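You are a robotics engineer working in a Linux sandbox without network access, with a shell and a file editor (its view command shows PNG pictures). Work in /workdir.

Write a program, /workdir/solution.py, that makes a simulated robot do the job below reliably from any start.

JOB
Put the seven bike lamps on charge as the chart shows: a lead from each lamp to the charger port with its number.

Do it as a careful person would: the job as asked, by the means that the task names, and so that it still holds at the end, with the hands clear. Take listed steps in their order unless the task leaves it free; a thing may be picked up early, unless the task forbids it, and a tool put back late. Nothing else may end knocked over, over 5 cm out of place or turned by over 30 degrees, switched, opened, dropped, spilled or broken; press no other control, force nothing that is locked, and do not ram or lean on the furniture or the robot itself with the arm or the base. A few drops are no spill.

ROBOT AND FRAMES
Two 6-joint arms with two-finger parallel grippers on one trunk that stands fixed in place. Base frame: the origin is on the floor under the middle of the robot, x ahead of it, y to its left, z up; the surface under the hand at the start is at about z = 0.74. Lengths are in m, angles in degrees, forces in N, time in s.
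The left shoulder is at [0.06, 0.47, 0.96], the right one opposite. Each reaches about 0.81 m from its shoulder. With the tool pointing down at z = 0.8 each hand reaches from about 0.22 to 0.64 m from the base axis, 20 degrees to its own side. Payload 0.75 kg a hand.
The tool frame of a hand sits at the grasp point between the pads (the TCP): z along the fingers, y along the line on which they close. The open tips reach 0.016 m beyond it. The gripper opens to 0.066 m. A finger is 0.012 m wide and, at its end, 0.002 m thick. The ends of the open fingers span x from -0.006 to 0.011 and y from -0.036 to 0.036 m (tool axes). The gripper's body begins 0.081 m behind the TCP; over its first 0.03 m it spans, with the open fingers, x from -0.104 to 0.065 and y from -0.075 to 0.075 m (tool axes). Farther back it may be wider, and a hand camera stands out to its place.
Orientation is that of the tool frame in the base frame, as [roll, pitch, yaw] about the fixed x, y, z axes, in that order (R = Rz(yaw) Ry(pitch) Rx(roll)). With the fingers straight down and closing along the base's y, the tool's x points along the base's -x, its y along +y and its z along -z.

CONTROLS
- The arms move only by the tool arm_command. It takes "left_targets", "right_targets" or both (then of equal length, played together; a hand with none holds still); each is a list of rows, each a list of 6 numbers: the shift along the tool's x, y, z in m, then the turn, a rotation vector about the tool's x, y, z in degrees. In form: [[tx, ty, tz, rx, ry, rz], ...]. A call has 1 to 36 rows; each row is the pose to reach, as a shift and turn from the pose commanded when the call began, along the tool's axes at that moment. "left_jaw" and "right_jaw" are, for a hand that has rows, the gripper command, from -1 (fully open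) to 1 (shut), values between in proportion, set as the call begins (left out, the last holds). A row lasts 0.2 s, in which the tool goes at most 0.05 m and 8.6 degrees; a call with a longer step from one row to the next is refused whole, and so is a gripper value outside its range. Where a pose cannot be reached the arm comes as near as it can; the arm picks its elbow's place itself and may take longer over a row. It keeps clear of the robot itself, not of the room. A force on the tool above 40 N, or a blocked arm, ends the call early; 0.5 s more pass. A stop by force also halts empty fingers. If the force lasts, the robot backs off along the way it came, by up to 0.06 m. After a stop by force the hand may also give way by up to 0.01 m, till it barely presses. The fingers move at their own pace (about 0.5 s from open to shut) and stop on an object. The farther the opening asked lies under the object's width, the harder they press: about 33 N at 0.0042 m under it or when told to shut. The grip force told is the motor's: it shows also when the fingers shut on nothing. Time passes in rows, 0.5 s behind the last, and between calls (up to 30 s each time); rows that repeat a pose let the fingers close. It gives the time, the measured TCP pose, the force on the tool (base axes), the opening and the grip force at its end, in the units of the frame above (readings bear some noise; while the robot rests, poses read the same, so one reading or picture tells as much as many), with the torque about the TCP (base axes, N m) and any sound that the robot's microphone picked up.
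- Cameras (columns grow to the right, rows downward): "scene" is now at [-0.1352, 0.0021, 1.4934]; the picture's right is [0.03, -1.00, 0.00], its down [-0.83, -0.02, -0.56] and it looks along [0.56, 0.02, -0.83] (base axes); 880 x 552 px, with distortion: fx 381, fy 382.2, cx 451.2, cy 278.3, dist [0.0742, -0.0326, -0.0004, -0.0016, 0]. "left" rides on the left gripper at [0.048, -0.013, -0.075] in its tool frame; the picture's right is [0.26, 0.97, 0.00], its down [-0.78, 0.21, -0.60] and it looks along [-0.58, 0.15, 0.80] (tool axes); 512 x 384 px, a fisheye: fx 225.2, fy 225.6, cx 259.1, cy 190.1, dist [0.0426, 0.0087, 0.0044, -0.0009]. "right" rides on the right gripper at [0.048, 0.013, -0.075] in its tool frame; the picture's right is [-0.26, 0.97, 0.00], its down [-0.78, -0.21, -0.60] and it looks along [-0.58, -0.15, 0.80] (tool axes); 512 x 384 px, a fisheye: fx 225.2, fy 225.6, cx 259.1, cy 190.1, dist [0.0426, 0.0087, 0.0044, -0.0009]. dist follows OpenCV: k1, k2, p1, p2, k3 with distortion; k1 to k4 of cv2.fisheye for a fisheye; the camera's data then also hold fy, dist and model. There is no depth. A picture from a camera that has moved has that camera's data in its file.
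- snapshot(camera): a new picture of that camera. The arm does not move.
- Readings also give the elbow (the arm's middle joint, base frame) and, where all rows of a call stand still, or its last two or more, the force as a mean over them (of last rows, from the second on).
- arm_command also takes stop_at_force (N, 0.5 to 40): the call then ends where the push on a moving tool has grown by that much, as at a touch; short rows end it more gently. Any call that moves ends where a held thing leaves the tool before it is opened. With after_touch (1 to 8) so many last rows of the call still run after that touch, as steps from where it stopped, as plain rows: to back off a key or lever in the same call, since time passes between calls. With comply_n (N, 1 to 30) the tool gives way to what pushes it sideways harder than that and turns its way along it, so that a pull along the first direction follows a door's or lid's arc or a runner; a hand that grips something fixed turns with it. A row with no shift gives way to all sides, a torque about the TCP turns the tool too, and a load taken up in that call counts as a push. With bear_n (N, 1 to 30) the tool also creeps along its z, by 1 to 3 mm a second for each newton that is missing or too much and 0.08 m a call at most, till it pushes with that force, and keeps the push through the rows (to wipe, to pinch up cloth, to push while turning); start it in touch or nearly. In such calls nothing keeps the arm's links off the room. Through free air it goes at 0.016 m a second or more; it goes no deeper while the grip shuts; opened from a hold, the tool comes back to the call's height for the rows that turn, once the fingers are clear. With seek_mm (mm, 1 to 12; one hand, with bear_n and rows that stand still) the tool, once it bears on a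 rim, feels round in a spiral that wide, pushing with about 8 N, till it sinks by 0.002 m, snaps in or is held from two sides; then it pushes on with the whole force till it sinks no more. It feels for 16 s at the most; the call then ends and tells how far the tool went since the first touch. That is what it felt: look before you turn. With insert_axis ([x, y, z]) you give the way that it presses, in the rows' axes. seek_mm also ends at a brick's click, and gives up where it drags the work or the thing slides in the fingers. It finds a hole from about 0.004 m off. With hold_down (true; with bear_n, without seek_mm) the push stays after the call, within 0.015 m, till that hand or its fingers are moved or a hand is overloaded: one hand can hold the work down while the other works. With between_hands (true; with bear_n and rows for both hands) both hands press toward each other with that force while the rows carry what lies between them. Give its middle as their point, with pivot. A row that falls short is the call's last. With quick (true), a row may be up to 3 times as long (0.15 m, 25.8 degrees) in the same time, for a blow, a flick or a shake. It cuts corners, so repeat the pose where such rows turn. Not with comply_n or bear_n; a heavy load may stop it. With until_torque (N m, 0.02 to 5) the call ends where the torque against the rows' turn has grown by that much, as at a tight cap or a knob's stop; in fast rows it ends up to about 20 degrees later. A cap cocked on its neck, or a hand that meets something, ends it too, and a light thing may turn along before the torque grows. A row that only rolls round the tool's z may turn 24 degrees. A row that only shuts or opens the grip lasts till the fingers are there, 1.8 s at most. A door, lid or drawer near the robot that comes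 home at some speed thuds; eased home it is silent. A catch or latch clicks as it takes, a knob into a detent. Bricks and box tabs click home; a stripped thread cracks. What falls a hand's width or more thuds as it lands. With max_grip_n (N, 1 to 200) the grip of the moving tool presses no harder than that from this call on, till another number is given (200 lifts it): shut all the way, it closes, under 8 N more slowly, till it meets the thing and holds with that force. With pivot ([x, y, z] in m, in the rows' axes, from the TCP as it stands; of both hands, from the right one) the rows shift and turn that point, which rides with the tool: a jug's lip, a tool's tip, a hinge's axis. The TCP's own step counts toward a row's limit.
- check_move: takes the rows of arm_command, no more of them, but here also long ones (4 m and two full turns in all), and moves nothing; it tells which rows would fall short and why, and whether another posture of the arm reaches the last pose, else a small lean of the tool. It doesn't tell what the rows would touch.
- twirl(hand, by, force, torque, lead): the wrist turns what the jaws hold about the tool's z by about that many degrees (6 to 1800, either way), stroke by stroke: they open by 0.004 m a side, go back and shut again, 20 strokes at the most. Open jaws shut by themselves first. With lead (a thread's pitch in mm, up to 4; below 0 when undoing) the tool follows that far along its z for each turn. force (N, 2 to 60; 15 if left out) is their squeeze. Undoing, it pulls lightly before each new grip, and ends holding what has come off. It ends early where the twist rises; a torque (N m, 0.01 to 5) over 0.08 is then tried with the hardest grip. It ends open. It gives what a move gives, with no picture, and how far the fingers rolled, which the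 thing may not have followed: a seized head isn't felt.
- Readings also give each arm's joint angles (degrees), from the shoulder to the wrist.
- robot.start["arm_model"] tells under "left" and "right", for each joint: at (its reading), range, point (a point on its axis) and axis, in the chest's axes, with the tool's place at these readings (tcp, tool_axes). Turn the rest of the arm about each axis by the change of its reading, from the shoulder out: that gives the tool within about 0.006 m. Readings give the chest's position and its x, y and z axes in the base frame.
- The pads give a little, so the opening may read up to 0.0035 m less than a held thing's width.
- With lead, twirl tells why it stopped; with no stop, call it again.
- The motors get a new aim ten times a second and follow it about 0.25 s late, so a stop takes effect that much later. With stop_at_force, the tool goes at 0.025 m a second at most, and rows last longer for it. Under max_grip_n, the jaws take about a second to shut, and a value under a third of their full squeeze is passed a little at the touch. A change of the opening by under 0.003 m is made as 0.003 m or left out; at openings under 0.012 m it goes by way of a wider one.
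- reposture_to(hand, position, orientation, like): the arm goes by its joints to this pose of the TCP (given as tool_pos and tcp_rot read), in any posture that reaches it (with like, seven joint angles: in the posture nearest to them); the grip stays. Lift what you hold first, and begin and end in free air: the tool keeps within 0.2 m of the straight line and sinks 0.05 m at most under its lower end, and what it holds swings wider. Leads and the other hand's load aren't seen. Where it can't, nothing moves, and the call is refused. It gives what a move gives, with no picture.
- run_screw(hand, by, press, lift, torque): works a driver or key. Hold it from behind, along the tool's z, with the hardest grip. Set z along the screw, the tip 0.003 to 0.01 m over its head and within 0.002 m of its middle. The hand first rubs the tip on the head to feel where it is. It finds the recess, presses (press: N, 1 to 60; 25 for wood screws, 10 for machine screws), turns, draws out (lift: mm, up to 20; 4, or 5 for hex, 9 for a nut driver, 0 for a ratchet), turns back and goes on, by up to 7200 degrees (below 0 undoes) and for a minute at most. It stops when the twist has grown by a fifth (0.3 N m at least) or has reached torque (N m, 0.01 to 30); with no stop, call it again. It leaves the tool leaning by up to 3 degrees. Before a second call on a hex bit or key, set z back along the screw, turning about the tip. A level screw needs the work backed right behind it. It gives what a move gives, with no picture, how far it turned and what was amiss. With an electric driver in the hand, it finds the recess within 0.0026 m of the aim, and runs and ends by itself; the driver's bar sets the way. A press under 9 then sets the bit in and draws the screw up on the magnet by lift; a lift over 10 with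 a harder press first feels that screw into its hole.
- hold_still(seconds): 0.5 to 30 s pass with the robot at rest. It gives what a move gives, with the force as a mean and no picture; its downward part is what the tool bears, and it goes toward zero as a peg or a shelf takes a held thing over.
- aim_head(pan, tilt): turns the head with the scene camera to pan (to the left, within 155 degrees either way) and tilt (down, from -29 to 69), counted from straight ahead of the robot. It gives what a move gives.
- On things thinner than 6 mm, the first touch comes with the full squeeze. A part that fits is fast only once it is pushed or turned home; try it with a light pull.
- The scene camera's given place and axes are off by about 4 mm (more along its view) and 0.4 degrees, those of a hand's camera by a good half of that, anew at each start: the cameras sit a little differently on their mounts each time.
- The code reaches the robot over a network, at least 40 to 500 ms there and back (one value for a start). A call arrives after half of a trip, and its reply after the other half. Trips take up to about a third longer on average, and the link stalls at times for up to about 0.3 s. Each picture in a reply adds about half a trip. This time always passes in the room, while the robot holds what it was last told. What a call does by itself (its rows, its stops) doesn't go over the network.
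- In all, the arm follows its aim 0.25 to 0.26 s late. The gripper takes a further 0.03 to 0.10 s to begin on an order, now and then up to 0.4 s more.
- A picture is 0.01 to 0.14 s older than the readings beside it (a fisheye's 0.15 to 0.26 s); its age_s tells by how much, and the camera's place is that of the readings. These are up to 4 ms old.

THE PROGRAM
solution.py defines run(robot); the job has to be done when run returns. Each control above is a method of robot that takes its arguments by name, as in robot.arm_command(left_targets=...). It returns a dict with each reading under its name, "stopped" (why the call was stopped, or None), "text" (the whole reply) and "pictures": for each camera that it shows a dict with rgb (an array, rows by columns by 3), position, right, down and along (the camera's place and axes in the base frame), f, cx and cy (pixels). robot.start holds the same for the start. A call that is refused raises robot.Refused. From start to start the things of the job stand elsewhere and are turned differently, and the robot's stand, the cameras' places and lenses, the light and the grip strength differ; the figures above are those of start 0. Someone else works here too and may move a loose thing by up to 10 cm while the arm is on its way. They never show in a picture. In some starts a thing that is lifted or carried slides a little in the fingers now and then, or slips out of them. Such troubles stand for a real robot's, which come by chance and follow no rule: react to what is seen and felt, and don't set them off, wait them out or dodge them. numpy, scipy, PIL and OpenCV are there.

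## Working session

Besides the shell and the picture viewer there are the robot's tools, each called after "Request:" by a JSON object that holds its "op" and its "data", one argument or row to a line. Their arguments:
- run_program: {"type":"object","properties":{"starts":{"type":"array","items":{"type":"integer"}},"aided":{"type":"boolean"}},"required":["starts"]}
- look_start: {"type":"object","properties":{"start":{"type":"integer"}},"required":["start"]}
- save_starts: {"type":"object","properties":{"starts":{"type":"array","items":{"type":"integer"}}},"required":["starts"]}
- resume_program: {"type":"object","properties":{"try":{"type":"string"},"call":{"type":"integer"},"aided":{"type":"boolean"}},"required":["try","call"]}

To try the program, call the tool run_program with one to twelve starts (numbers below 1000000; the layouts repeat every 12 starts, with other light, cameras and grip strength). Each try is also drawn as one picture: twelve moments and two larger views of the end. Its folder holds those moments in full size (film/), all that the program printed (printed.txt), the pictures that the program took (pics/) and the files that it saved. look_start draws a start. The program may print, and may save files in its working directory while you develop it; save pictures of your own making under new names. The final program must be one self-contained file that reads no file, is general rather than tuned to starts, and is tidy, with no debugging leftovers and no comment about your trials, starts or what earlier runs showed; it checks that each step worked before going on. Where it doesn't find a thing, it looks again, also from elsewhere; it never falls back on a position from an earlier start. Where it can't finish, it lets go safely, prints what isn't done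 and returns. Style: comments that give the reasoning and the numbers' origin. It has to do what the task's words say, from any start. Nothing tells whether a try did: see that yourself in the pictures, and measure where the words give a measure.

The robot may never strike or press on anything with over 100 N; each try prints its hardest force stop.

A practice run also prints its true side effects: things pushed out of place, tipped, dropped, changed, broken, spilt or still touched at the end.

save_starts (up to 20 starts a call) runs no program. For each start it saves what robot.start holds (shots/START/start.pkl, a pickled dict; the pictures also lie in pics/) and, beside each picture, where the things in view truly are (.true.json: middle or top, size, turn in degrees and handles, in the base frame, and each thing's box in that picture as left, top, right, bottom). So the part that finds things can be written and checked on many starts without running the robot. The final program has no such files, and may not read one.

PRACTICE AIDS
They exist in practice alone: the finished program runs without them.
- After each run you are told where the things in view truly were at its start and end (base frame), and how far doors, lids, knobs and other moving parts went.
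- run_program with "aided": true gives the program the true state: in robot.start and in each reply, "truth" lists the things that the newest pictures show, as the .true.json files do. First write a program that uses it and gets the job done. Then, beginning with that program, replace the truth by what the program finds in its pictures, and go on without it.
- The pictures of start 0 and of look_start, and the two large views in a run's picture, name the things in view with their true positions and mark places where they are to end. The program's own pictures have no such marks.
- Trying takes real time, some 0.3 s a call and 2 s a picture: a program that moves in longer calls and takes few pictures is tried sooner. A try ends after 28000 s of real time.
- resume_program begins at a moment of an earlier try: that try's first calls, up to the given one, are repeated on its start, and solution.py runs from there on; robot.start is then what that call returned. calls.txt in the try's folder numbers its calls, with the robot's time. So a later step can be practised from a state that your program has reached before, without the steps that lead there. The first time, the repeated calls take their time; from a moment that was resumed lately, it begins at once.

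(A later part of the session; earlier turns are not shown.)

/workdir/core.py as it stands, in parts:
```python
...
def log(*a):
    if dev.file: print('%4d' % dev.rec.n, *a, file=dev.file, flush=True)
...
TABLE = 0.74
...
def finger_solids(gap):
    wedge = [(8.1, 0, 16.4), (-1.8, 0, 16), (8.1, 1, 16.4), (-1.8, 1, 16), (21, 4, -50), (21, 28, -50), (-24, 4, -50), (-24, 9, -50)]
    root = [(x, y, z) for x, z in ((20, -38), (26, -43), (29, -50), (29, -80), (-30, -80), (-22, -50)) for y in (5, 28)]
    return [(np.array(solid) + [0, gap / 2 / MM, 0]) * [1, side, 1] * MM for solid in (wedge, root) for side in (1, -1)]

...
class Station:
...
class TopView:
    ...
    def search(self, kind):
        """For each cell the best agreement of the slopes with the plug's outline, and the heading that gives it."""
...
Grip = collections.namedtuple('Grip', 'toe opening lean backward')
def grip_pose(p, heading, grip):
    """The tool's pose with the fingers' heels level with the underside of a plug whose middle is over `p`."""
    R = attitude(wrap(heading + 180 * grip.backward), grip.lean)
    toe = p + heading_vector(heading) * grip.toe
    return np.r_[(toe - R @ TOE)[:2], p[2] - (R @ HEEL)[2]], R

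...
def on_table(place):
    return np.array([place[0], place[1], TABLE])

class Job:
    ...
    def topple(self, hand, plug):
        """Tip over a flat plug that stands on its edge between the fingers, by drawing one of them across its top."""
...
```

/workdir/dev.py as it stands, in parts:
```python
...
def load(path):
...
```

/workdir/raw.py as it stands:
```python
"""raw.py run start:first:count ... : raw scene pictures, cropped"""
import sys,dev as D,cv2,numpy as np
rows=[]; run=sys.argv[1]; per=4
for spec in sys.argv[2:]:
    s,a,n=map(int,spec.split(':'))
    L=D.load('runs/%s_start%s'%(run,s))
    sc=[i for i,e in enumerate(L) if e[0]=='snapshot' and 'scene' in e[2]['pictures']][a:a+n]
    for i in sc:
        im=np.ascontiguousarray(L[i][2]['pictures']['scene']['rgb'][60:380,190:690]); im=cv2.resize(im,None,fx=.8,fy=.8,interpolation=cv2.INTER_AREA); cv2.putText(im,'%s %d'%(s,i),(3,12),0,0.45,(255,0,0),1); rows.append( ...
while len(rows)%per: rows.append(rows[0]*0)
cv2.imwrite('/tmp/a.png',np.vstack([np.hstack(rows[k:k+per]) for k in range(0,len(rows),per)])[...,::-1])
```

View /tmp/a.png

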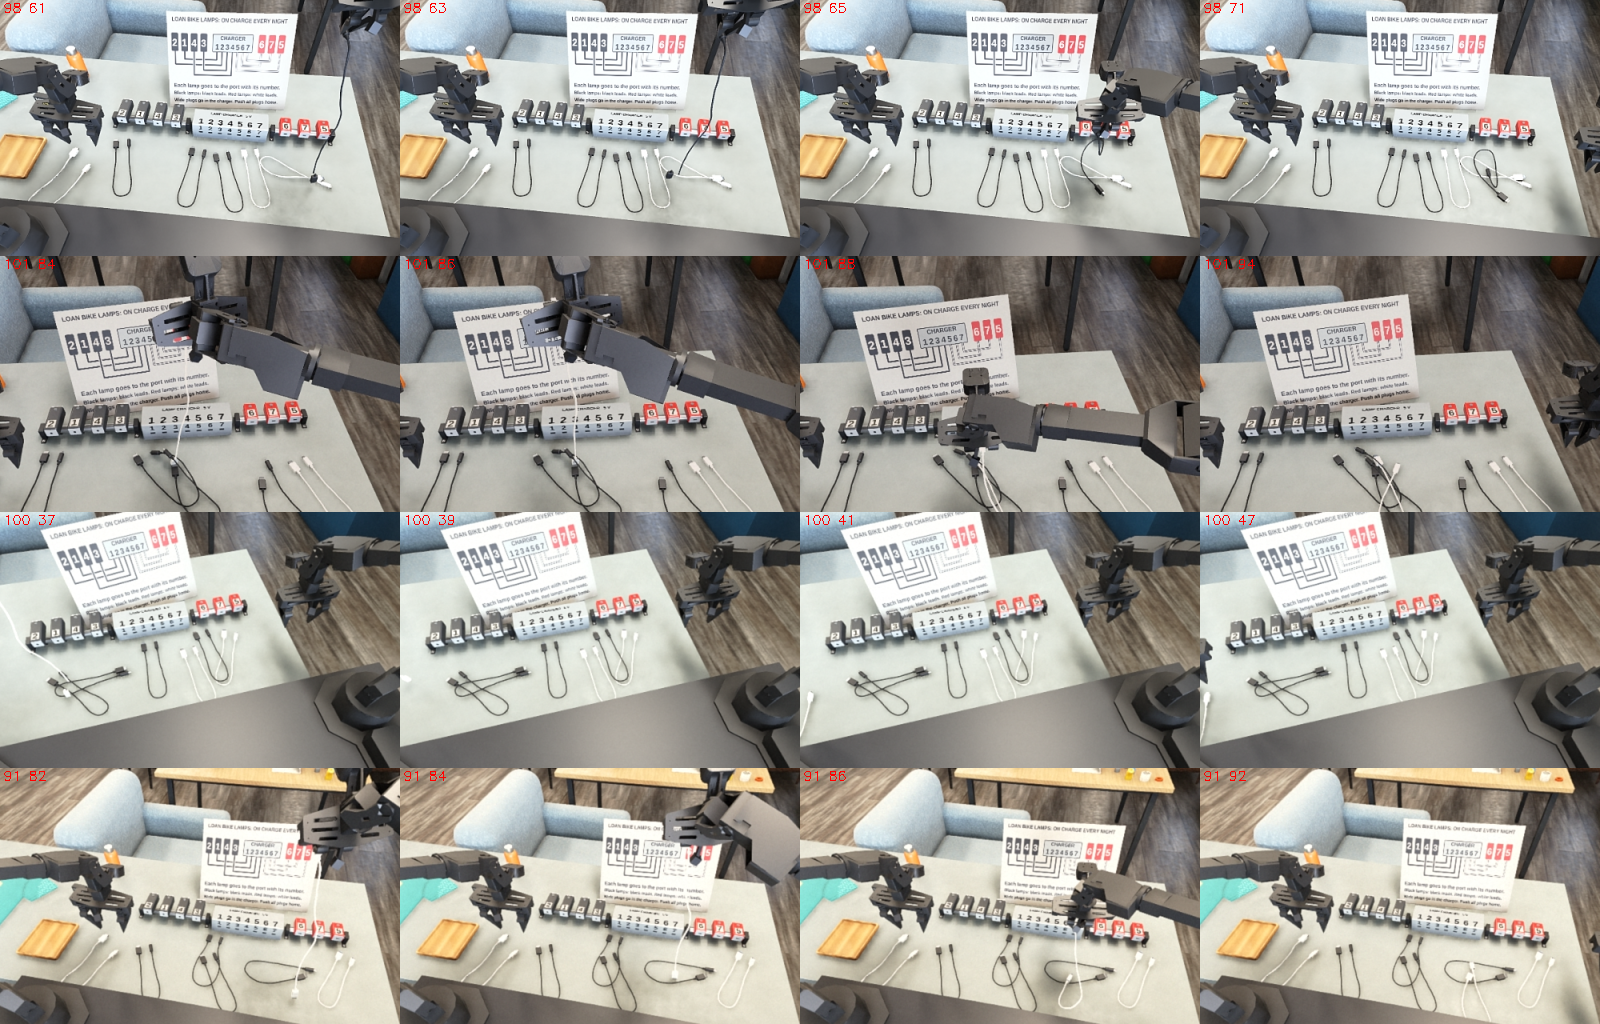

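```bash
cd /workdir; python raw.py 021 91:4:5 92:0:3 98:4:1 95:1:4 90:1:4
```

```text
(no output)
```

View /tmp/a.png

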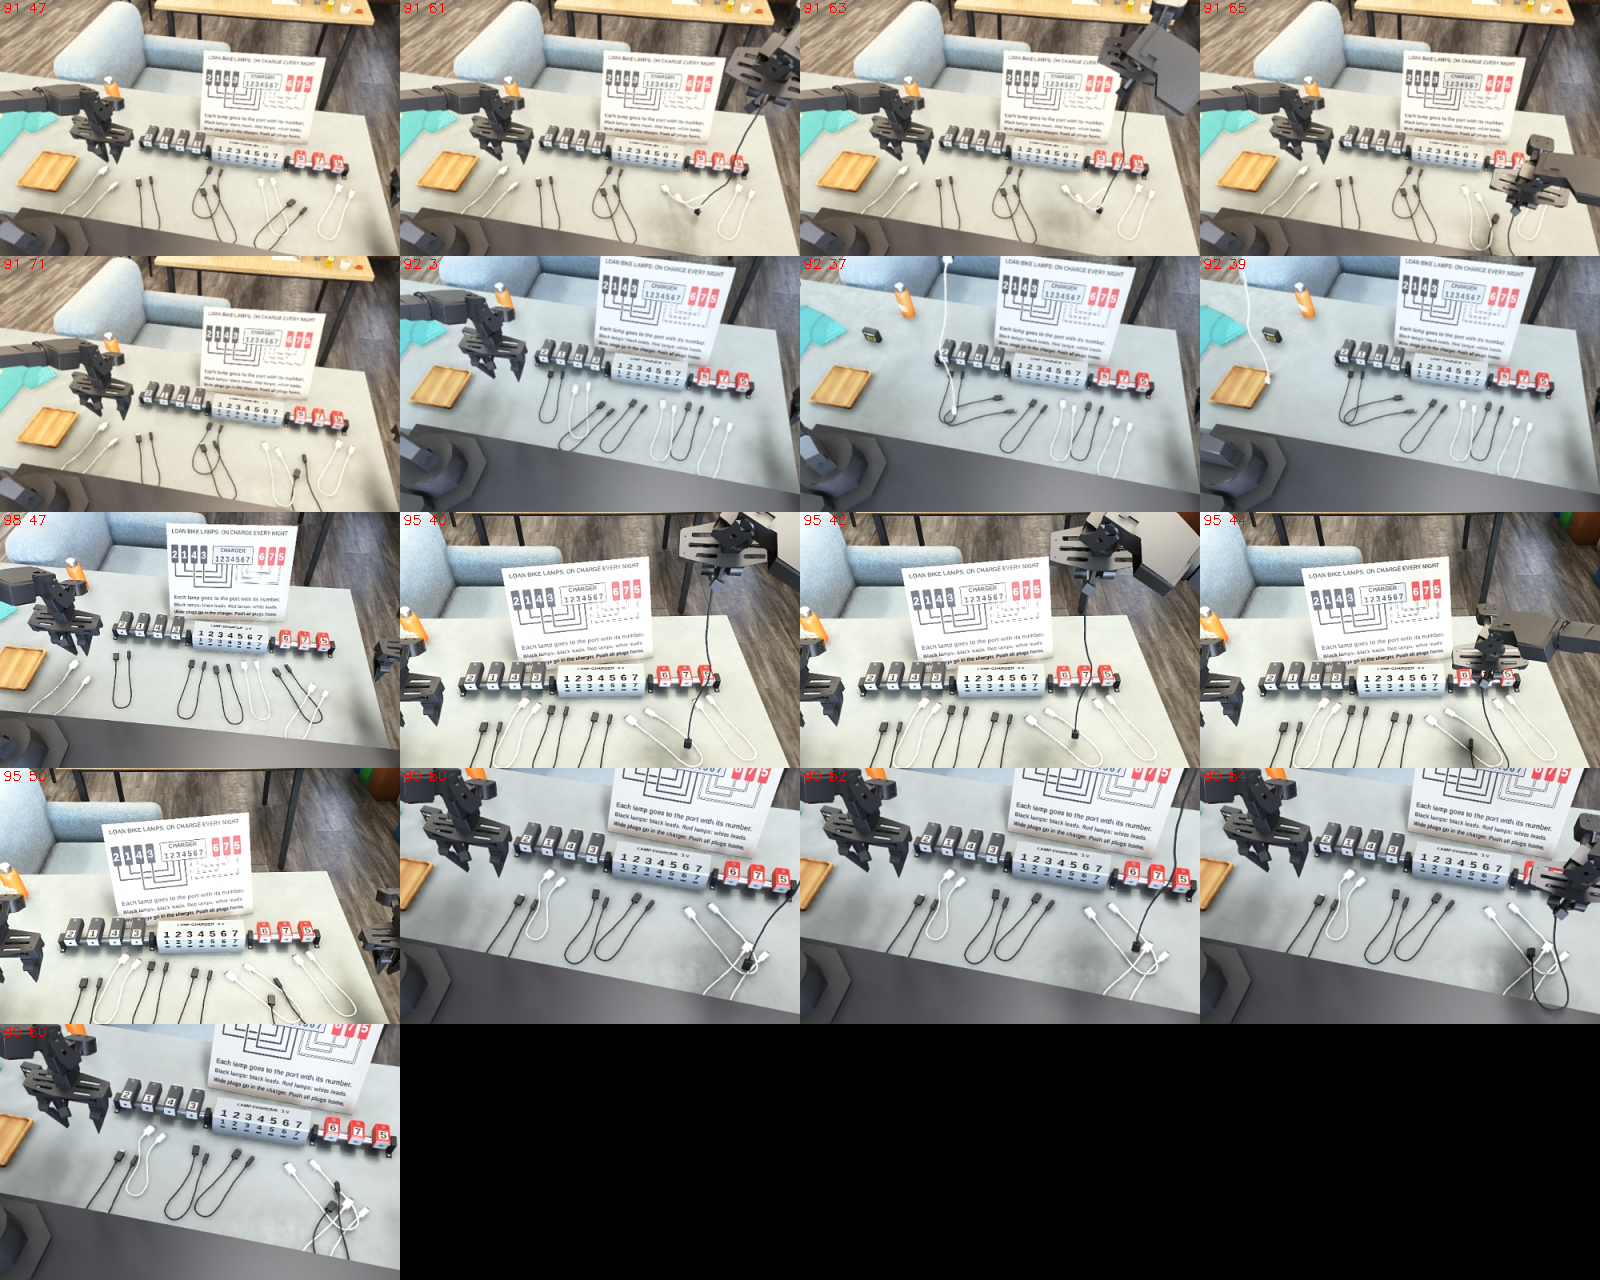

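```bash
cd /workdir; awk '$1>=49 && $1<=59' runs/021_start96/log.txt | cut -c1-260; cat show.py; grep -n "def finger_solids" -A22 src/*.py | cut -c1-200; python show.py 021 96 52 53 54
```

```text
  49 view 0.405 0.465 be(407,325,77)0.80 rd(436,303,78)0.90 we(407,507,-10)0.93 st(367,504,28)0.90
  49    moved black wide [401.3 331.1  36.9] [406.6 325.2  77. ] 0.80
  49    moved round [424.5 296.   32.3] [435.7 302.9  78.2] 0.90
  49    moved white wide [405.4 510.    0. ] [407.4 507.4 -10.3] 0.93
  49    moved small flat [405.4 465.    0. ] [367.2 503.5  27.5] 0.90
  49 LANDED P [  2.   -2.6 -10.3] Q [-38.2  38.5  27.5]
  49 OP 1
  52 view 0.460 -0.207 be(393,-17,-28)0.62 be(477,-171,31)0.80 rd(395,-14,-21)0.90 rd(499,-207,31)0.90 we(404,-62,9)0.88 we(421,-241,22)0.91 st(404,-61,12)0.86 st(410,-104,9)0.88 st(439,-279,22)0.87 st(421,-241,23)0.77 st(404,-61,11)0.86 be(394,-16,-24)0.65
  54 hover right round Grip(toe=0.005, opening=0.020800000000000003, lean=18, backward=False) match 0.80 [ 0.1  0.4 -0.1] at [ 499.2 -206.4   30.4] [0. 0.] [11, 13]
  54    clear [1.  1.  0.  inf 8.8 4.  2.8 2.8 0.1 inf inf inf 0.1 0.1 0. ] Grip(toe=0.005, opening=0.025800000000000003, lean=18, backward=False)
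  56    STOP right stopped in row 6 (right hand): the force on the tool passed its limit at 44 N (the readings are from after the
  57 take off [ -5.2   7.2 -11.4] dz 12.5 gap 0.0
  59 OP 2
"""show.py run start idx... : pictures at those call numbers (nearest picture at or before) -> /tmp/a.png"""
import sys,dev,cv2,numpy as np
L=dev.load('runs/%s_start%s'%(sys.argv[1],sys.argv[2])); ims=[]
for i in map(int,sys.argv[3:]):
    while L[i][0]!='snapshot': i-=1
    (k,p),=L[i][2]['pictures'].items(); rgb=p['rgb']
    if k=='scene': rgb=cv2.resize(rgb[180:372,300:600] if 0 else rgb[165:390,290:590],(640,480),interpolation=cv2.INTER_CUBIC)
    else: rgb=cv2.resize(rgb,(640,480),interpolation=cv2.INTER_CUBIC)
    rgb=np.ascontiguousarray(rgb); cv2.putText(rgb,'%d %s'%(i,k),(4,18),0,0.6,(255,0,0),2); ims.append(rgb)
n=2 if len(ims) in(2,4) else 3
while len(ims)%n: ims.append(ims[0]*0)
cv2.imwrite('/tmp/a.png',np.vstack([np.hstack(ims[k:k+n]) for k in range(0,len(ims),n)])[...,::-1])
src/2_outlines.py:71:def finger_solids(gap):
src/2_outlines.py-72-    wedge = [(8.1, 0, 16.4), (-1.8, 0, 16), (8.1, 1, 16.4), (-1.8, 1, 16), (21, 4, -50), (21, 28, -50), (-24, 4, -50), (-24, 9, -50)]
src/2_outlines.py-73-    root = [(x, y, z) for x, z in ((20, -38), (26, -43), (29, -50), (29, -80), (-30, -80), (-22, -50)) for y in (5, 28)]
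src/2_outlines.py-74-    return [(np.array(solid) + [0, gap / 2 / MM, 0]) * [1, side, 1] * MM for solid in (wedge, root) for side in (1, -1)]
src/2_outlines.py-75-
src/2_outlines.py-76-def cover(camera, solids, p, R, grow):
src/2_outlines.py-77-    """The pixels that the solids hide, widened by `grow` pixels."""
src/2_outlines.py-78-    mask = np.zeros(camera.grey.shape, np.uint8)
src/2_outlines.py-79-    for cloud in solids:
src/2_outlines.py-80-        between = (cloud[:, None] + cloud[None]).reshape(-1, 3) / 2 if len(cloud) < 20 else cloud
src/2_outlines.py-81-        ring = cv2.convexHull(np.round(camera.project(p + between @ R.T) * 16).astype(np.int32))
src/2_outlines.py-82-        cv2.fillConvexPoly(mask, ring, 1, shift=4)
src/2_outlines.py-83-    return cv2.dilate(mask, cv2.getStructuringElement(cv2.MORPH_ELLIPSE, (2 * grow + 1,) * 2))
src/2_outlines.py-84-
src/2_outlines.py-85-def open_view(camera, gap):
src/2_outlines.py-86-    """1 where a hand's picture shows the room, 0 on its fingers and outside the fisheye's circle."""
src/2_outlines.py-87-    v, u = np.indices(camera.grey.shape)
src/2_outlines.py-88-    inside = np.hypot(u - camera.c[0], v - camera.c[1]) < 1.12 * camera.f[0]
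src/2_outlines.py-89-    return (inside & (cover(camera, finger_solids(gap), np.zeros(3), np.eye(3), 1) == 0)).astype(np.float32)
src/2_outlines.py-90-
```

View /tmp/a.png

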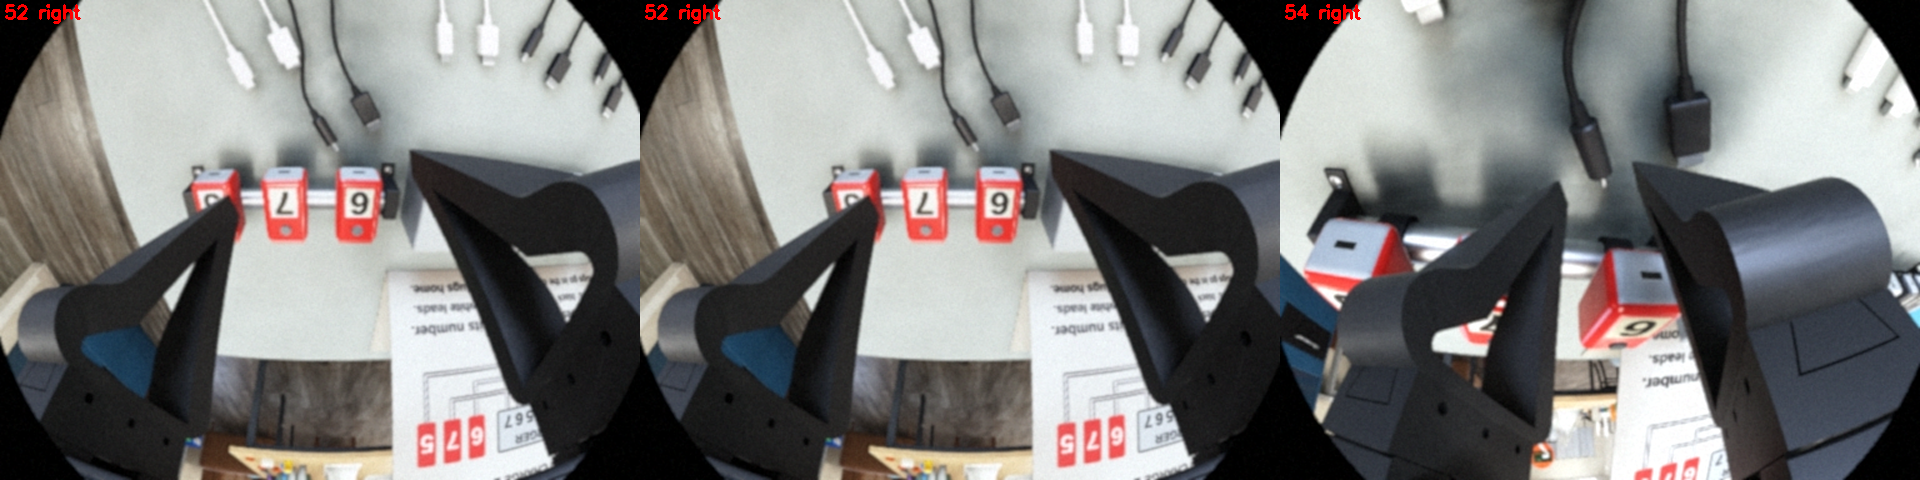

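```bash
cd /workdir; python - <<'EOF'
import dev as D
from core import *
L=D.load('runs/021_start96')
for i in (55,56,57):
    print(L[i][2]['text'][:700].replace('\n',' | ')); print()
st=Station(.5215,.002,0)
print(open('runs/021_start96/log.txt').readline())
g=Grip(.005,.0258,18,False)
p,R=grip_pose(on_table([.4992,-.2064]),30.4,g)
for a in finger_solids(g.opening):
    w=p+a@R.T; print(((w-[0,0,TABLE])*1e3)[np.argsort(-w[:,0])[:4]].round(0).tolist())
EOF
grep -c "STOP.*force" runs/019_*/log.txt runs/018_*/log.txt | tr '\n' ' '; grep -h -A1 "STOP.*force" runs/019_*/log.txt runs/018_*/log.txt | grep -B1 "take off" | cut -c1-120
```

```text
time: 80.2 | left_tool_pos: [0.3169, 0.3841, 0.9336] | left_tcp_rot: [-175.6, -1.5, -172.4] | left_wrist_force: [1.6, 0.0, 0.3] | left_torque: [0.02, 0.09, 0.0] | left_finger_gap: 0.0657 | left_grip_force: 0.0 | left_joint angles: [15.0, -11.1, 0.0, 127.5, 5.3, 63.5, 20.3] | left_elbow: [0.061, 0.4701, 1.2661] | right_tool_pos: [0.4947, -0.1903, 0.7784] | right_tcp_rot: [178.7, 20.1, -150.0] | right_wrist_force: [-14.6, -6.9, 12.0] | right_torque: [-0.14, -0.6, -0.45] | right_finger_gap: 0.0256 | right_grip_force: 0.0 | right_joint angles: [32.6, 36.2, 0.0, 95.8, 0.8, 27.8, 1.6] | right_elbow: [0.2499, -0.3489, 1.1671] | right joints allow a turn about the tool's z of: [170.0, -170.0] | chest position: [-0.0005, 0.0001, 0.96] | 

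time: 82.1 | left_tool_pos: [0.3171, 0.3841, 0.9335] | left_tcp_rot: [-175.5, -1.4, -172.4] | left_wrist_force: [3.1, -1.5, 0.7] | left_torque: [0.02, 0.14, -0.02] | left_finger_gap: 0.0657 | left_grip_force: 0.1 | left_joint angles: [15.0, -11.1, 0.0, 127.5, 5.3, 63.3, 20.3] | left_elbow: [0.061, 0.4701, 1.2661] | right_tool_pos: [0.4929, -0.1879, 0.7704] | right_tcp_rot: [179.0, 20.4, -150.2] | right_wrist_force: [-4.9, -1.7, 4.8] | right_torque: [-0.02, -0.39, -0.25] | right_finger_gap: 0.0258 | right_grip_force: 0.0 | right_joint angles: [33.1, 37.1, 0.0, 96.1, -0.2, 26.4, 3.3] | right_elbow: [0.2519, -0.345, 1.1629] | right joints allow a turn about the tool's z of: [170.0, -180.0] | chest position: [-0.0003, 0.0001, 0.96

time: 83.5 | left_tool_pos: [0.3166, 0.3841, 0.9336] | left_tcp_rot: [-175.6, -1.6, -172.3] | left_wrist_force: [-1.1, 0.2, -1.2] | left_mean force: [-1.0, 0.64, -0.58] | left_torque: [-0.07, -0.13, 0.01] | left_finger_gap: 0.0657 | left_grip_force: 0.0 | left_joint angles: [15.1, -11.1, 0.0, 127.5, 5.2, 63.5, 20.4] | left_elbow: [0.061, 0.4701, 1.2661] | right_tool_pos: [0.4953, -0.1882, 0.7731] | right_tcp_rot: [179.2, 20.9, -149.9] | right_wrist_force: [0.7, 0.7, 1.0] | right_mean force: [-0.97, -0.44, 2.56] | right_torque: [-0.03, 0.09, -0.02] | right_finger_gap: 0.0 | right_grip_force: 25.9 | right_joint angles: [33.0, 36.9, 0.0, 96.1, -0.4, 26.1, 3.0] | right_elbow: [0.2511, -0.3459, 1.164] | right joints allow a turn abou

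   3 station [520.4   1.1 740. ] -0.09146588143100011 9.661438

[[497.0, -193.0, 3.0], [496.0, -192.0, 3.0], [496.0, -189.0, 73.0], [493.0, -185.0, 73.0]]
[[515.0, -222.0, 73.0], [513.0, -218.0, 73.0], [511.0, -216.0, 3.0], [510.0, -215.0, 3.0]]
[[493.0, -189.0, 72.0], [492.0, -190.0, 103.0], [482.0, -169.0, 72.0], [480.0, -170.0, 103.0]]
[[523.0, -240.0, 72.0], [522.0, -241.0, 103.0], [512.0, -220.0, 72.0], [510.0, -221.0, 103.0]]
runs/019_start78/log.txt:1 runs/019_start79/log.txt:2 runs/019_start80/log.txt:1 runs/019_start81/log.txt:0 runs/019_start82/log.txt:0 runs/019_start83/log.txt:1 runs/019_start84/log.txt:2 runs/019_start85/log.txt:0 runs/019_start86/log.txt:1 runs/019_start87/log.txt:0 runs/019_start88/log.txt:1 runs/019_start89/log.txt:1 runs/018_start66/log.txt:1 runs/018_start67/log.txt:1 runs/018_start68/log.txt:3 runs/018_start69/log.txt:3 runs/018_start70/log.txt:2 runs/018_start71/log.txt:0 runs/018_start72/log.txt:1 runs/018_start73/log.txt:0 runs/018_start74/log.txt:1 runs/018_start75/log.txt:0 runs/018_start76/log.txt:0 runs/018_start77/log.txt:0  472    STOP right stopped in row 1 (right hand): the force on the tool passed its limit at 40 N (the readings are from 
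 472 take off [-0.6  0.8  0.1] dz 0.1 gap 7.7
--
 740    STOP left stopped in row 2 (left hand): the force on the tool passed its limit at 40 N (the readings are from af
 740 take off [-3.9 -3.  -9.4] dz 10.1 gap 3.5
--
 408    STOP right stopped in row 1 (right hand): the force on the tool passed its limit at 40 N (the readings are from 
 408 take off [-0.2 -0.2  0.4] dz -0.4 gap 16.9
--
 434    STOP right stopped in row 1 (right hand): the force on the tool passed its limit at 40 N (the readings are from 
 434 take off [-1.9  0.5  0.6] dz -0.0 gap 16.8
--
 382    STOP left stopped in row 5 (left hand): the force on the tool passed its limit at 42 N (the readings are from af
 383 take off [ -2.9  11.1 -12.4] dz 12.6 gap 0.0
```

```bash
cd /workdir
python - <<'EOF'
import re,glob,collections
res=collections.defaultdict(list)
for f in sorted(glob.glob('runs/019_start*/log.txt')):
    s=f.split('start')[1][:2]; kind=None; seq=[]
    def flush():
        if kind and seq: res[kind].append((s,' '.join(seq)))
    for l in open(f):
        m=re.search('== connect (.*) socket (\d+)',l)
        if m: flush(); kind=m[1]; seq=[]
        m=re.search('(PROBE|SEEK) (snap|no) \[ *(-?[\d.]+)',l)
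        if m: seq.append('%s%s(%.0f)'%(m[1][0],'!' if m[2]=='snap' else '',-float(m[3])))
        m=re.search('DRIVE (\d+) (snap|no) \[ *(-?[\d.]+)',l)
        if m: seq.append('%s%s'%(m[1],'!' if m[2]=='snap' else '(%.0f)'%-float(m[3])))
        if 'regrip' in l: seq.append('RG')
    flush()
for k,v in res.items():
    print(k)
    by=collections.defaultdict(list)
    for s,q in v: by[s].append(q)
    for s in by: print('  ',s,' | '.join(by[s])[:330])
EOF
grep -h END runs/019_*/log.txt
```

```text
round
   78 P(3) 11(5) 14(6) 17(8) 20! | P(3) 11(6) 14(8) 17(10) 20! | P(4) 11(6) 14(7) 17! | P(4) 11(6) 14(7) 17!
   79 S!(10) | S!(9) | S(6) 11(6) 14(6) 17(7) 20! | S!(9)
   80 P(3) 11(5) 14(5) 17(7) 20! | P(5) 11! | P(4) 11! | P(4) 11(6) 14(7) 17(7) 20(8) 23!
   81 S!(11) | S!(9) | S!(10) | S!(10)
   82 P(3) 11(4) 14(5) 17(7) 20(8) 23! | P(3) 11(5) 14(5) 17(7) 20! | P(4) 11(5) 14(6) 17(7) 20(9) 23! | P(5) 11!
   83 S!(9) | S!(9) | S!(8) | S(4) P(3) 11(4) 14(5) 17(5) 20(5) 23(5) 26(5) S(4) 11(5) 14(5) 17(5) 20(5) 23(5) 26(4) P(3) 11(4) 14(4) 17(4) 20(4) 23(4) 26(4) | S!(10)
   84 P(4) 11(7) 14(7) 17(8) 20! | P(3) 11(6) 14(7) 17(9) 20! | P(-0) S(2) P(-0) S(1) | P(4) 11(6) 14(8) 17! | P(5) 11!
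   85 S!(10) | S!(9) | S!(10) | S!(8)
   86 P(3) 11(5) 14(6) 17(6) 20(8) 23! | P(3) 11(5) 14(7) 17! | P(3) 11(6) 14(6) 17(7) 20(8) 23! | P(2) 11(4) 14(4) 17(5) 20(6) 23(9) 26!
   88 P(4) 11(6) 14! | P(4) 11! | P(5) 11! | P(3) 11(5) 14(6) 17(6) 20(7) 23!
   89 S(9) P(2) 11(5) 14(5) 17(6) 20(8) 23! | S!(10) | S!(9) | S!(8)
black wide
   78 P(2) 11(5) 14(7) 17! | P(2) 11(5) 14! | P(3) 11! | P(-2) S(4) P(7) S(9) | P(2) 11(3) 14(6) 17!
   79 P(2) 11! | P(-0) S!(8) | P(1) 11(4) 14! | P(1) 11(4) 14! | P(3) 11!
   80 P(2) 11! | P(2) 11!
   81 P(2) 11! | P(2) 11! | P(2) 11! | P(2) 11!
   82 P(2) 11! | P(2) 11! | P(2) 11! | P(2) 11(5) 14!
   83 P(0) 11(4) 14! | P(2) 11(5) 14! | P(2) 11! | P(4) 11!
   84 P(3) 11! | P(2) 11(5) 14! | P(2) 11(6) 14! | P(4) 11!
   85 P(2) 11! | P(2) 11(5) 14! | P(2) 11(5) 14! | P(2) 11!
   86 P(2) 11(6) 14! | P(1) 11! | P(2) 11! | P(2) 11!
   88 P(2) 11(5) 14! | P(0) 11(4) 14! | P(1) 11(5) 14! | P(1) 11(6) 14! | P(2) 11!
   89 P(2) 11! | P(1) 11(4) 14! | P(1) 11(4) 14! | P(3) 11!
white wide
   78 P(2) 11(4) 14! | P(1) 11(5) 14!
   79 P(1) 11! | P(4) 11(6) 14! | P(2) 11!
   80 P(1) 11(5) 14! | P(2) 11!
   81 P(4) 11! | P(2) 11(4) 14(6) 17! | P(0) 11(4) 14(5) 17!
   82 P(2) 11! | P(2) 11(6) 14! | P(2) 11(6) 14!
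   83 P(5) 11! | P(1) 11! | P(0) S!(9)
   84 P(2) 11(7) 14! | P(1) 11(4) 14!
   85 P(2) 11! | P(1) 11(5) 14! | P(1) 11(6) 14(6) 17(7) 20(7) 23(7) 26(6) RG 11!
   86 P(0) S(9) 11(9) 14(9) 17(9) 20(9) 23(9) 26(9) RG 11! | P(2) S(3) 11(4) 14(4) 17(4) 20(4) 23(4) 26(2) P(4) 11(5) 14(5) 17(5) 20(6) 23(3) 26(4) S(3) | P(2) 11!
   88 P(1) 11(4) 14! | P(1) 11! | P(0) 11(5) 14!
   89 P(2) 11(4) 14! | P(2) 11(6) 14! | RG 11(8) 14(9) 17(9) 20(9) 23(9) 26(10)
small flat
   78 P(0) 11(0) S!(7) | P(2) S!(8)
   79 P(3) 11! | P(1) 11! | P(4) 11!
   80 P(1) 11(3) 14(5) 17! | P(3) 11!
   81 P(1) 11(1) 14(0) S!(6) | P(1) 11! | P(1) S!(6)
   82 P(0) 11! | P(2) 11(4) 14! | P(1) 11(4) 14(5) 17(5) 20(6) 23(6) 26!
   83 P(1) 11(3) 14! | P(1) 11! | P(2) 11!
   84 P(0) 11(3) 14! | P(1) 11(4) 14(4) 17(5) 20(6) 23!
   85 P(2) 11(4) 14(5) 17(5) 20! | P(2) 11! | P(2) 11!
   86 P(1) 11! | P(2) 11(4) 14! | P(2) 11(4) 14(5) 17! RG 11(4) 14(5) 17(5) 20(5) 23(6) 26(7)
   88 P(2) 11! | P(2) 11(4) 14(5) 17(6) 20!
   89 P(1) 11! | P(1) 11(3) 14!
 795 END 12 sim 1307 real 7230
 624 END 14 sim 1063 real 6097
 758 END 10 sim 1341 real 7365
 477 END 14 sim 747 real 4346
 500 END 14 sim 831 real 4458
 603 END 14 sim 1211 real 7135
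 651 END 12 sim 998 real 7220
 523 END 14 sim 1018 real 5299
 618 END 13 sim 1194 real 7379
  20 END 0 sim 28 real 141
 729 END 13 sim 1093 real 7449
 752 END 12 sim 1425 real 7275<stdin>:8: SyntaxWarning: invalid escape sequence '\d'
<stdin>:10: SyntaxWarning: invalid escape sequence '\['
<stdin>:12: SyntaxWarning: invalid escape sequence '\d'
```

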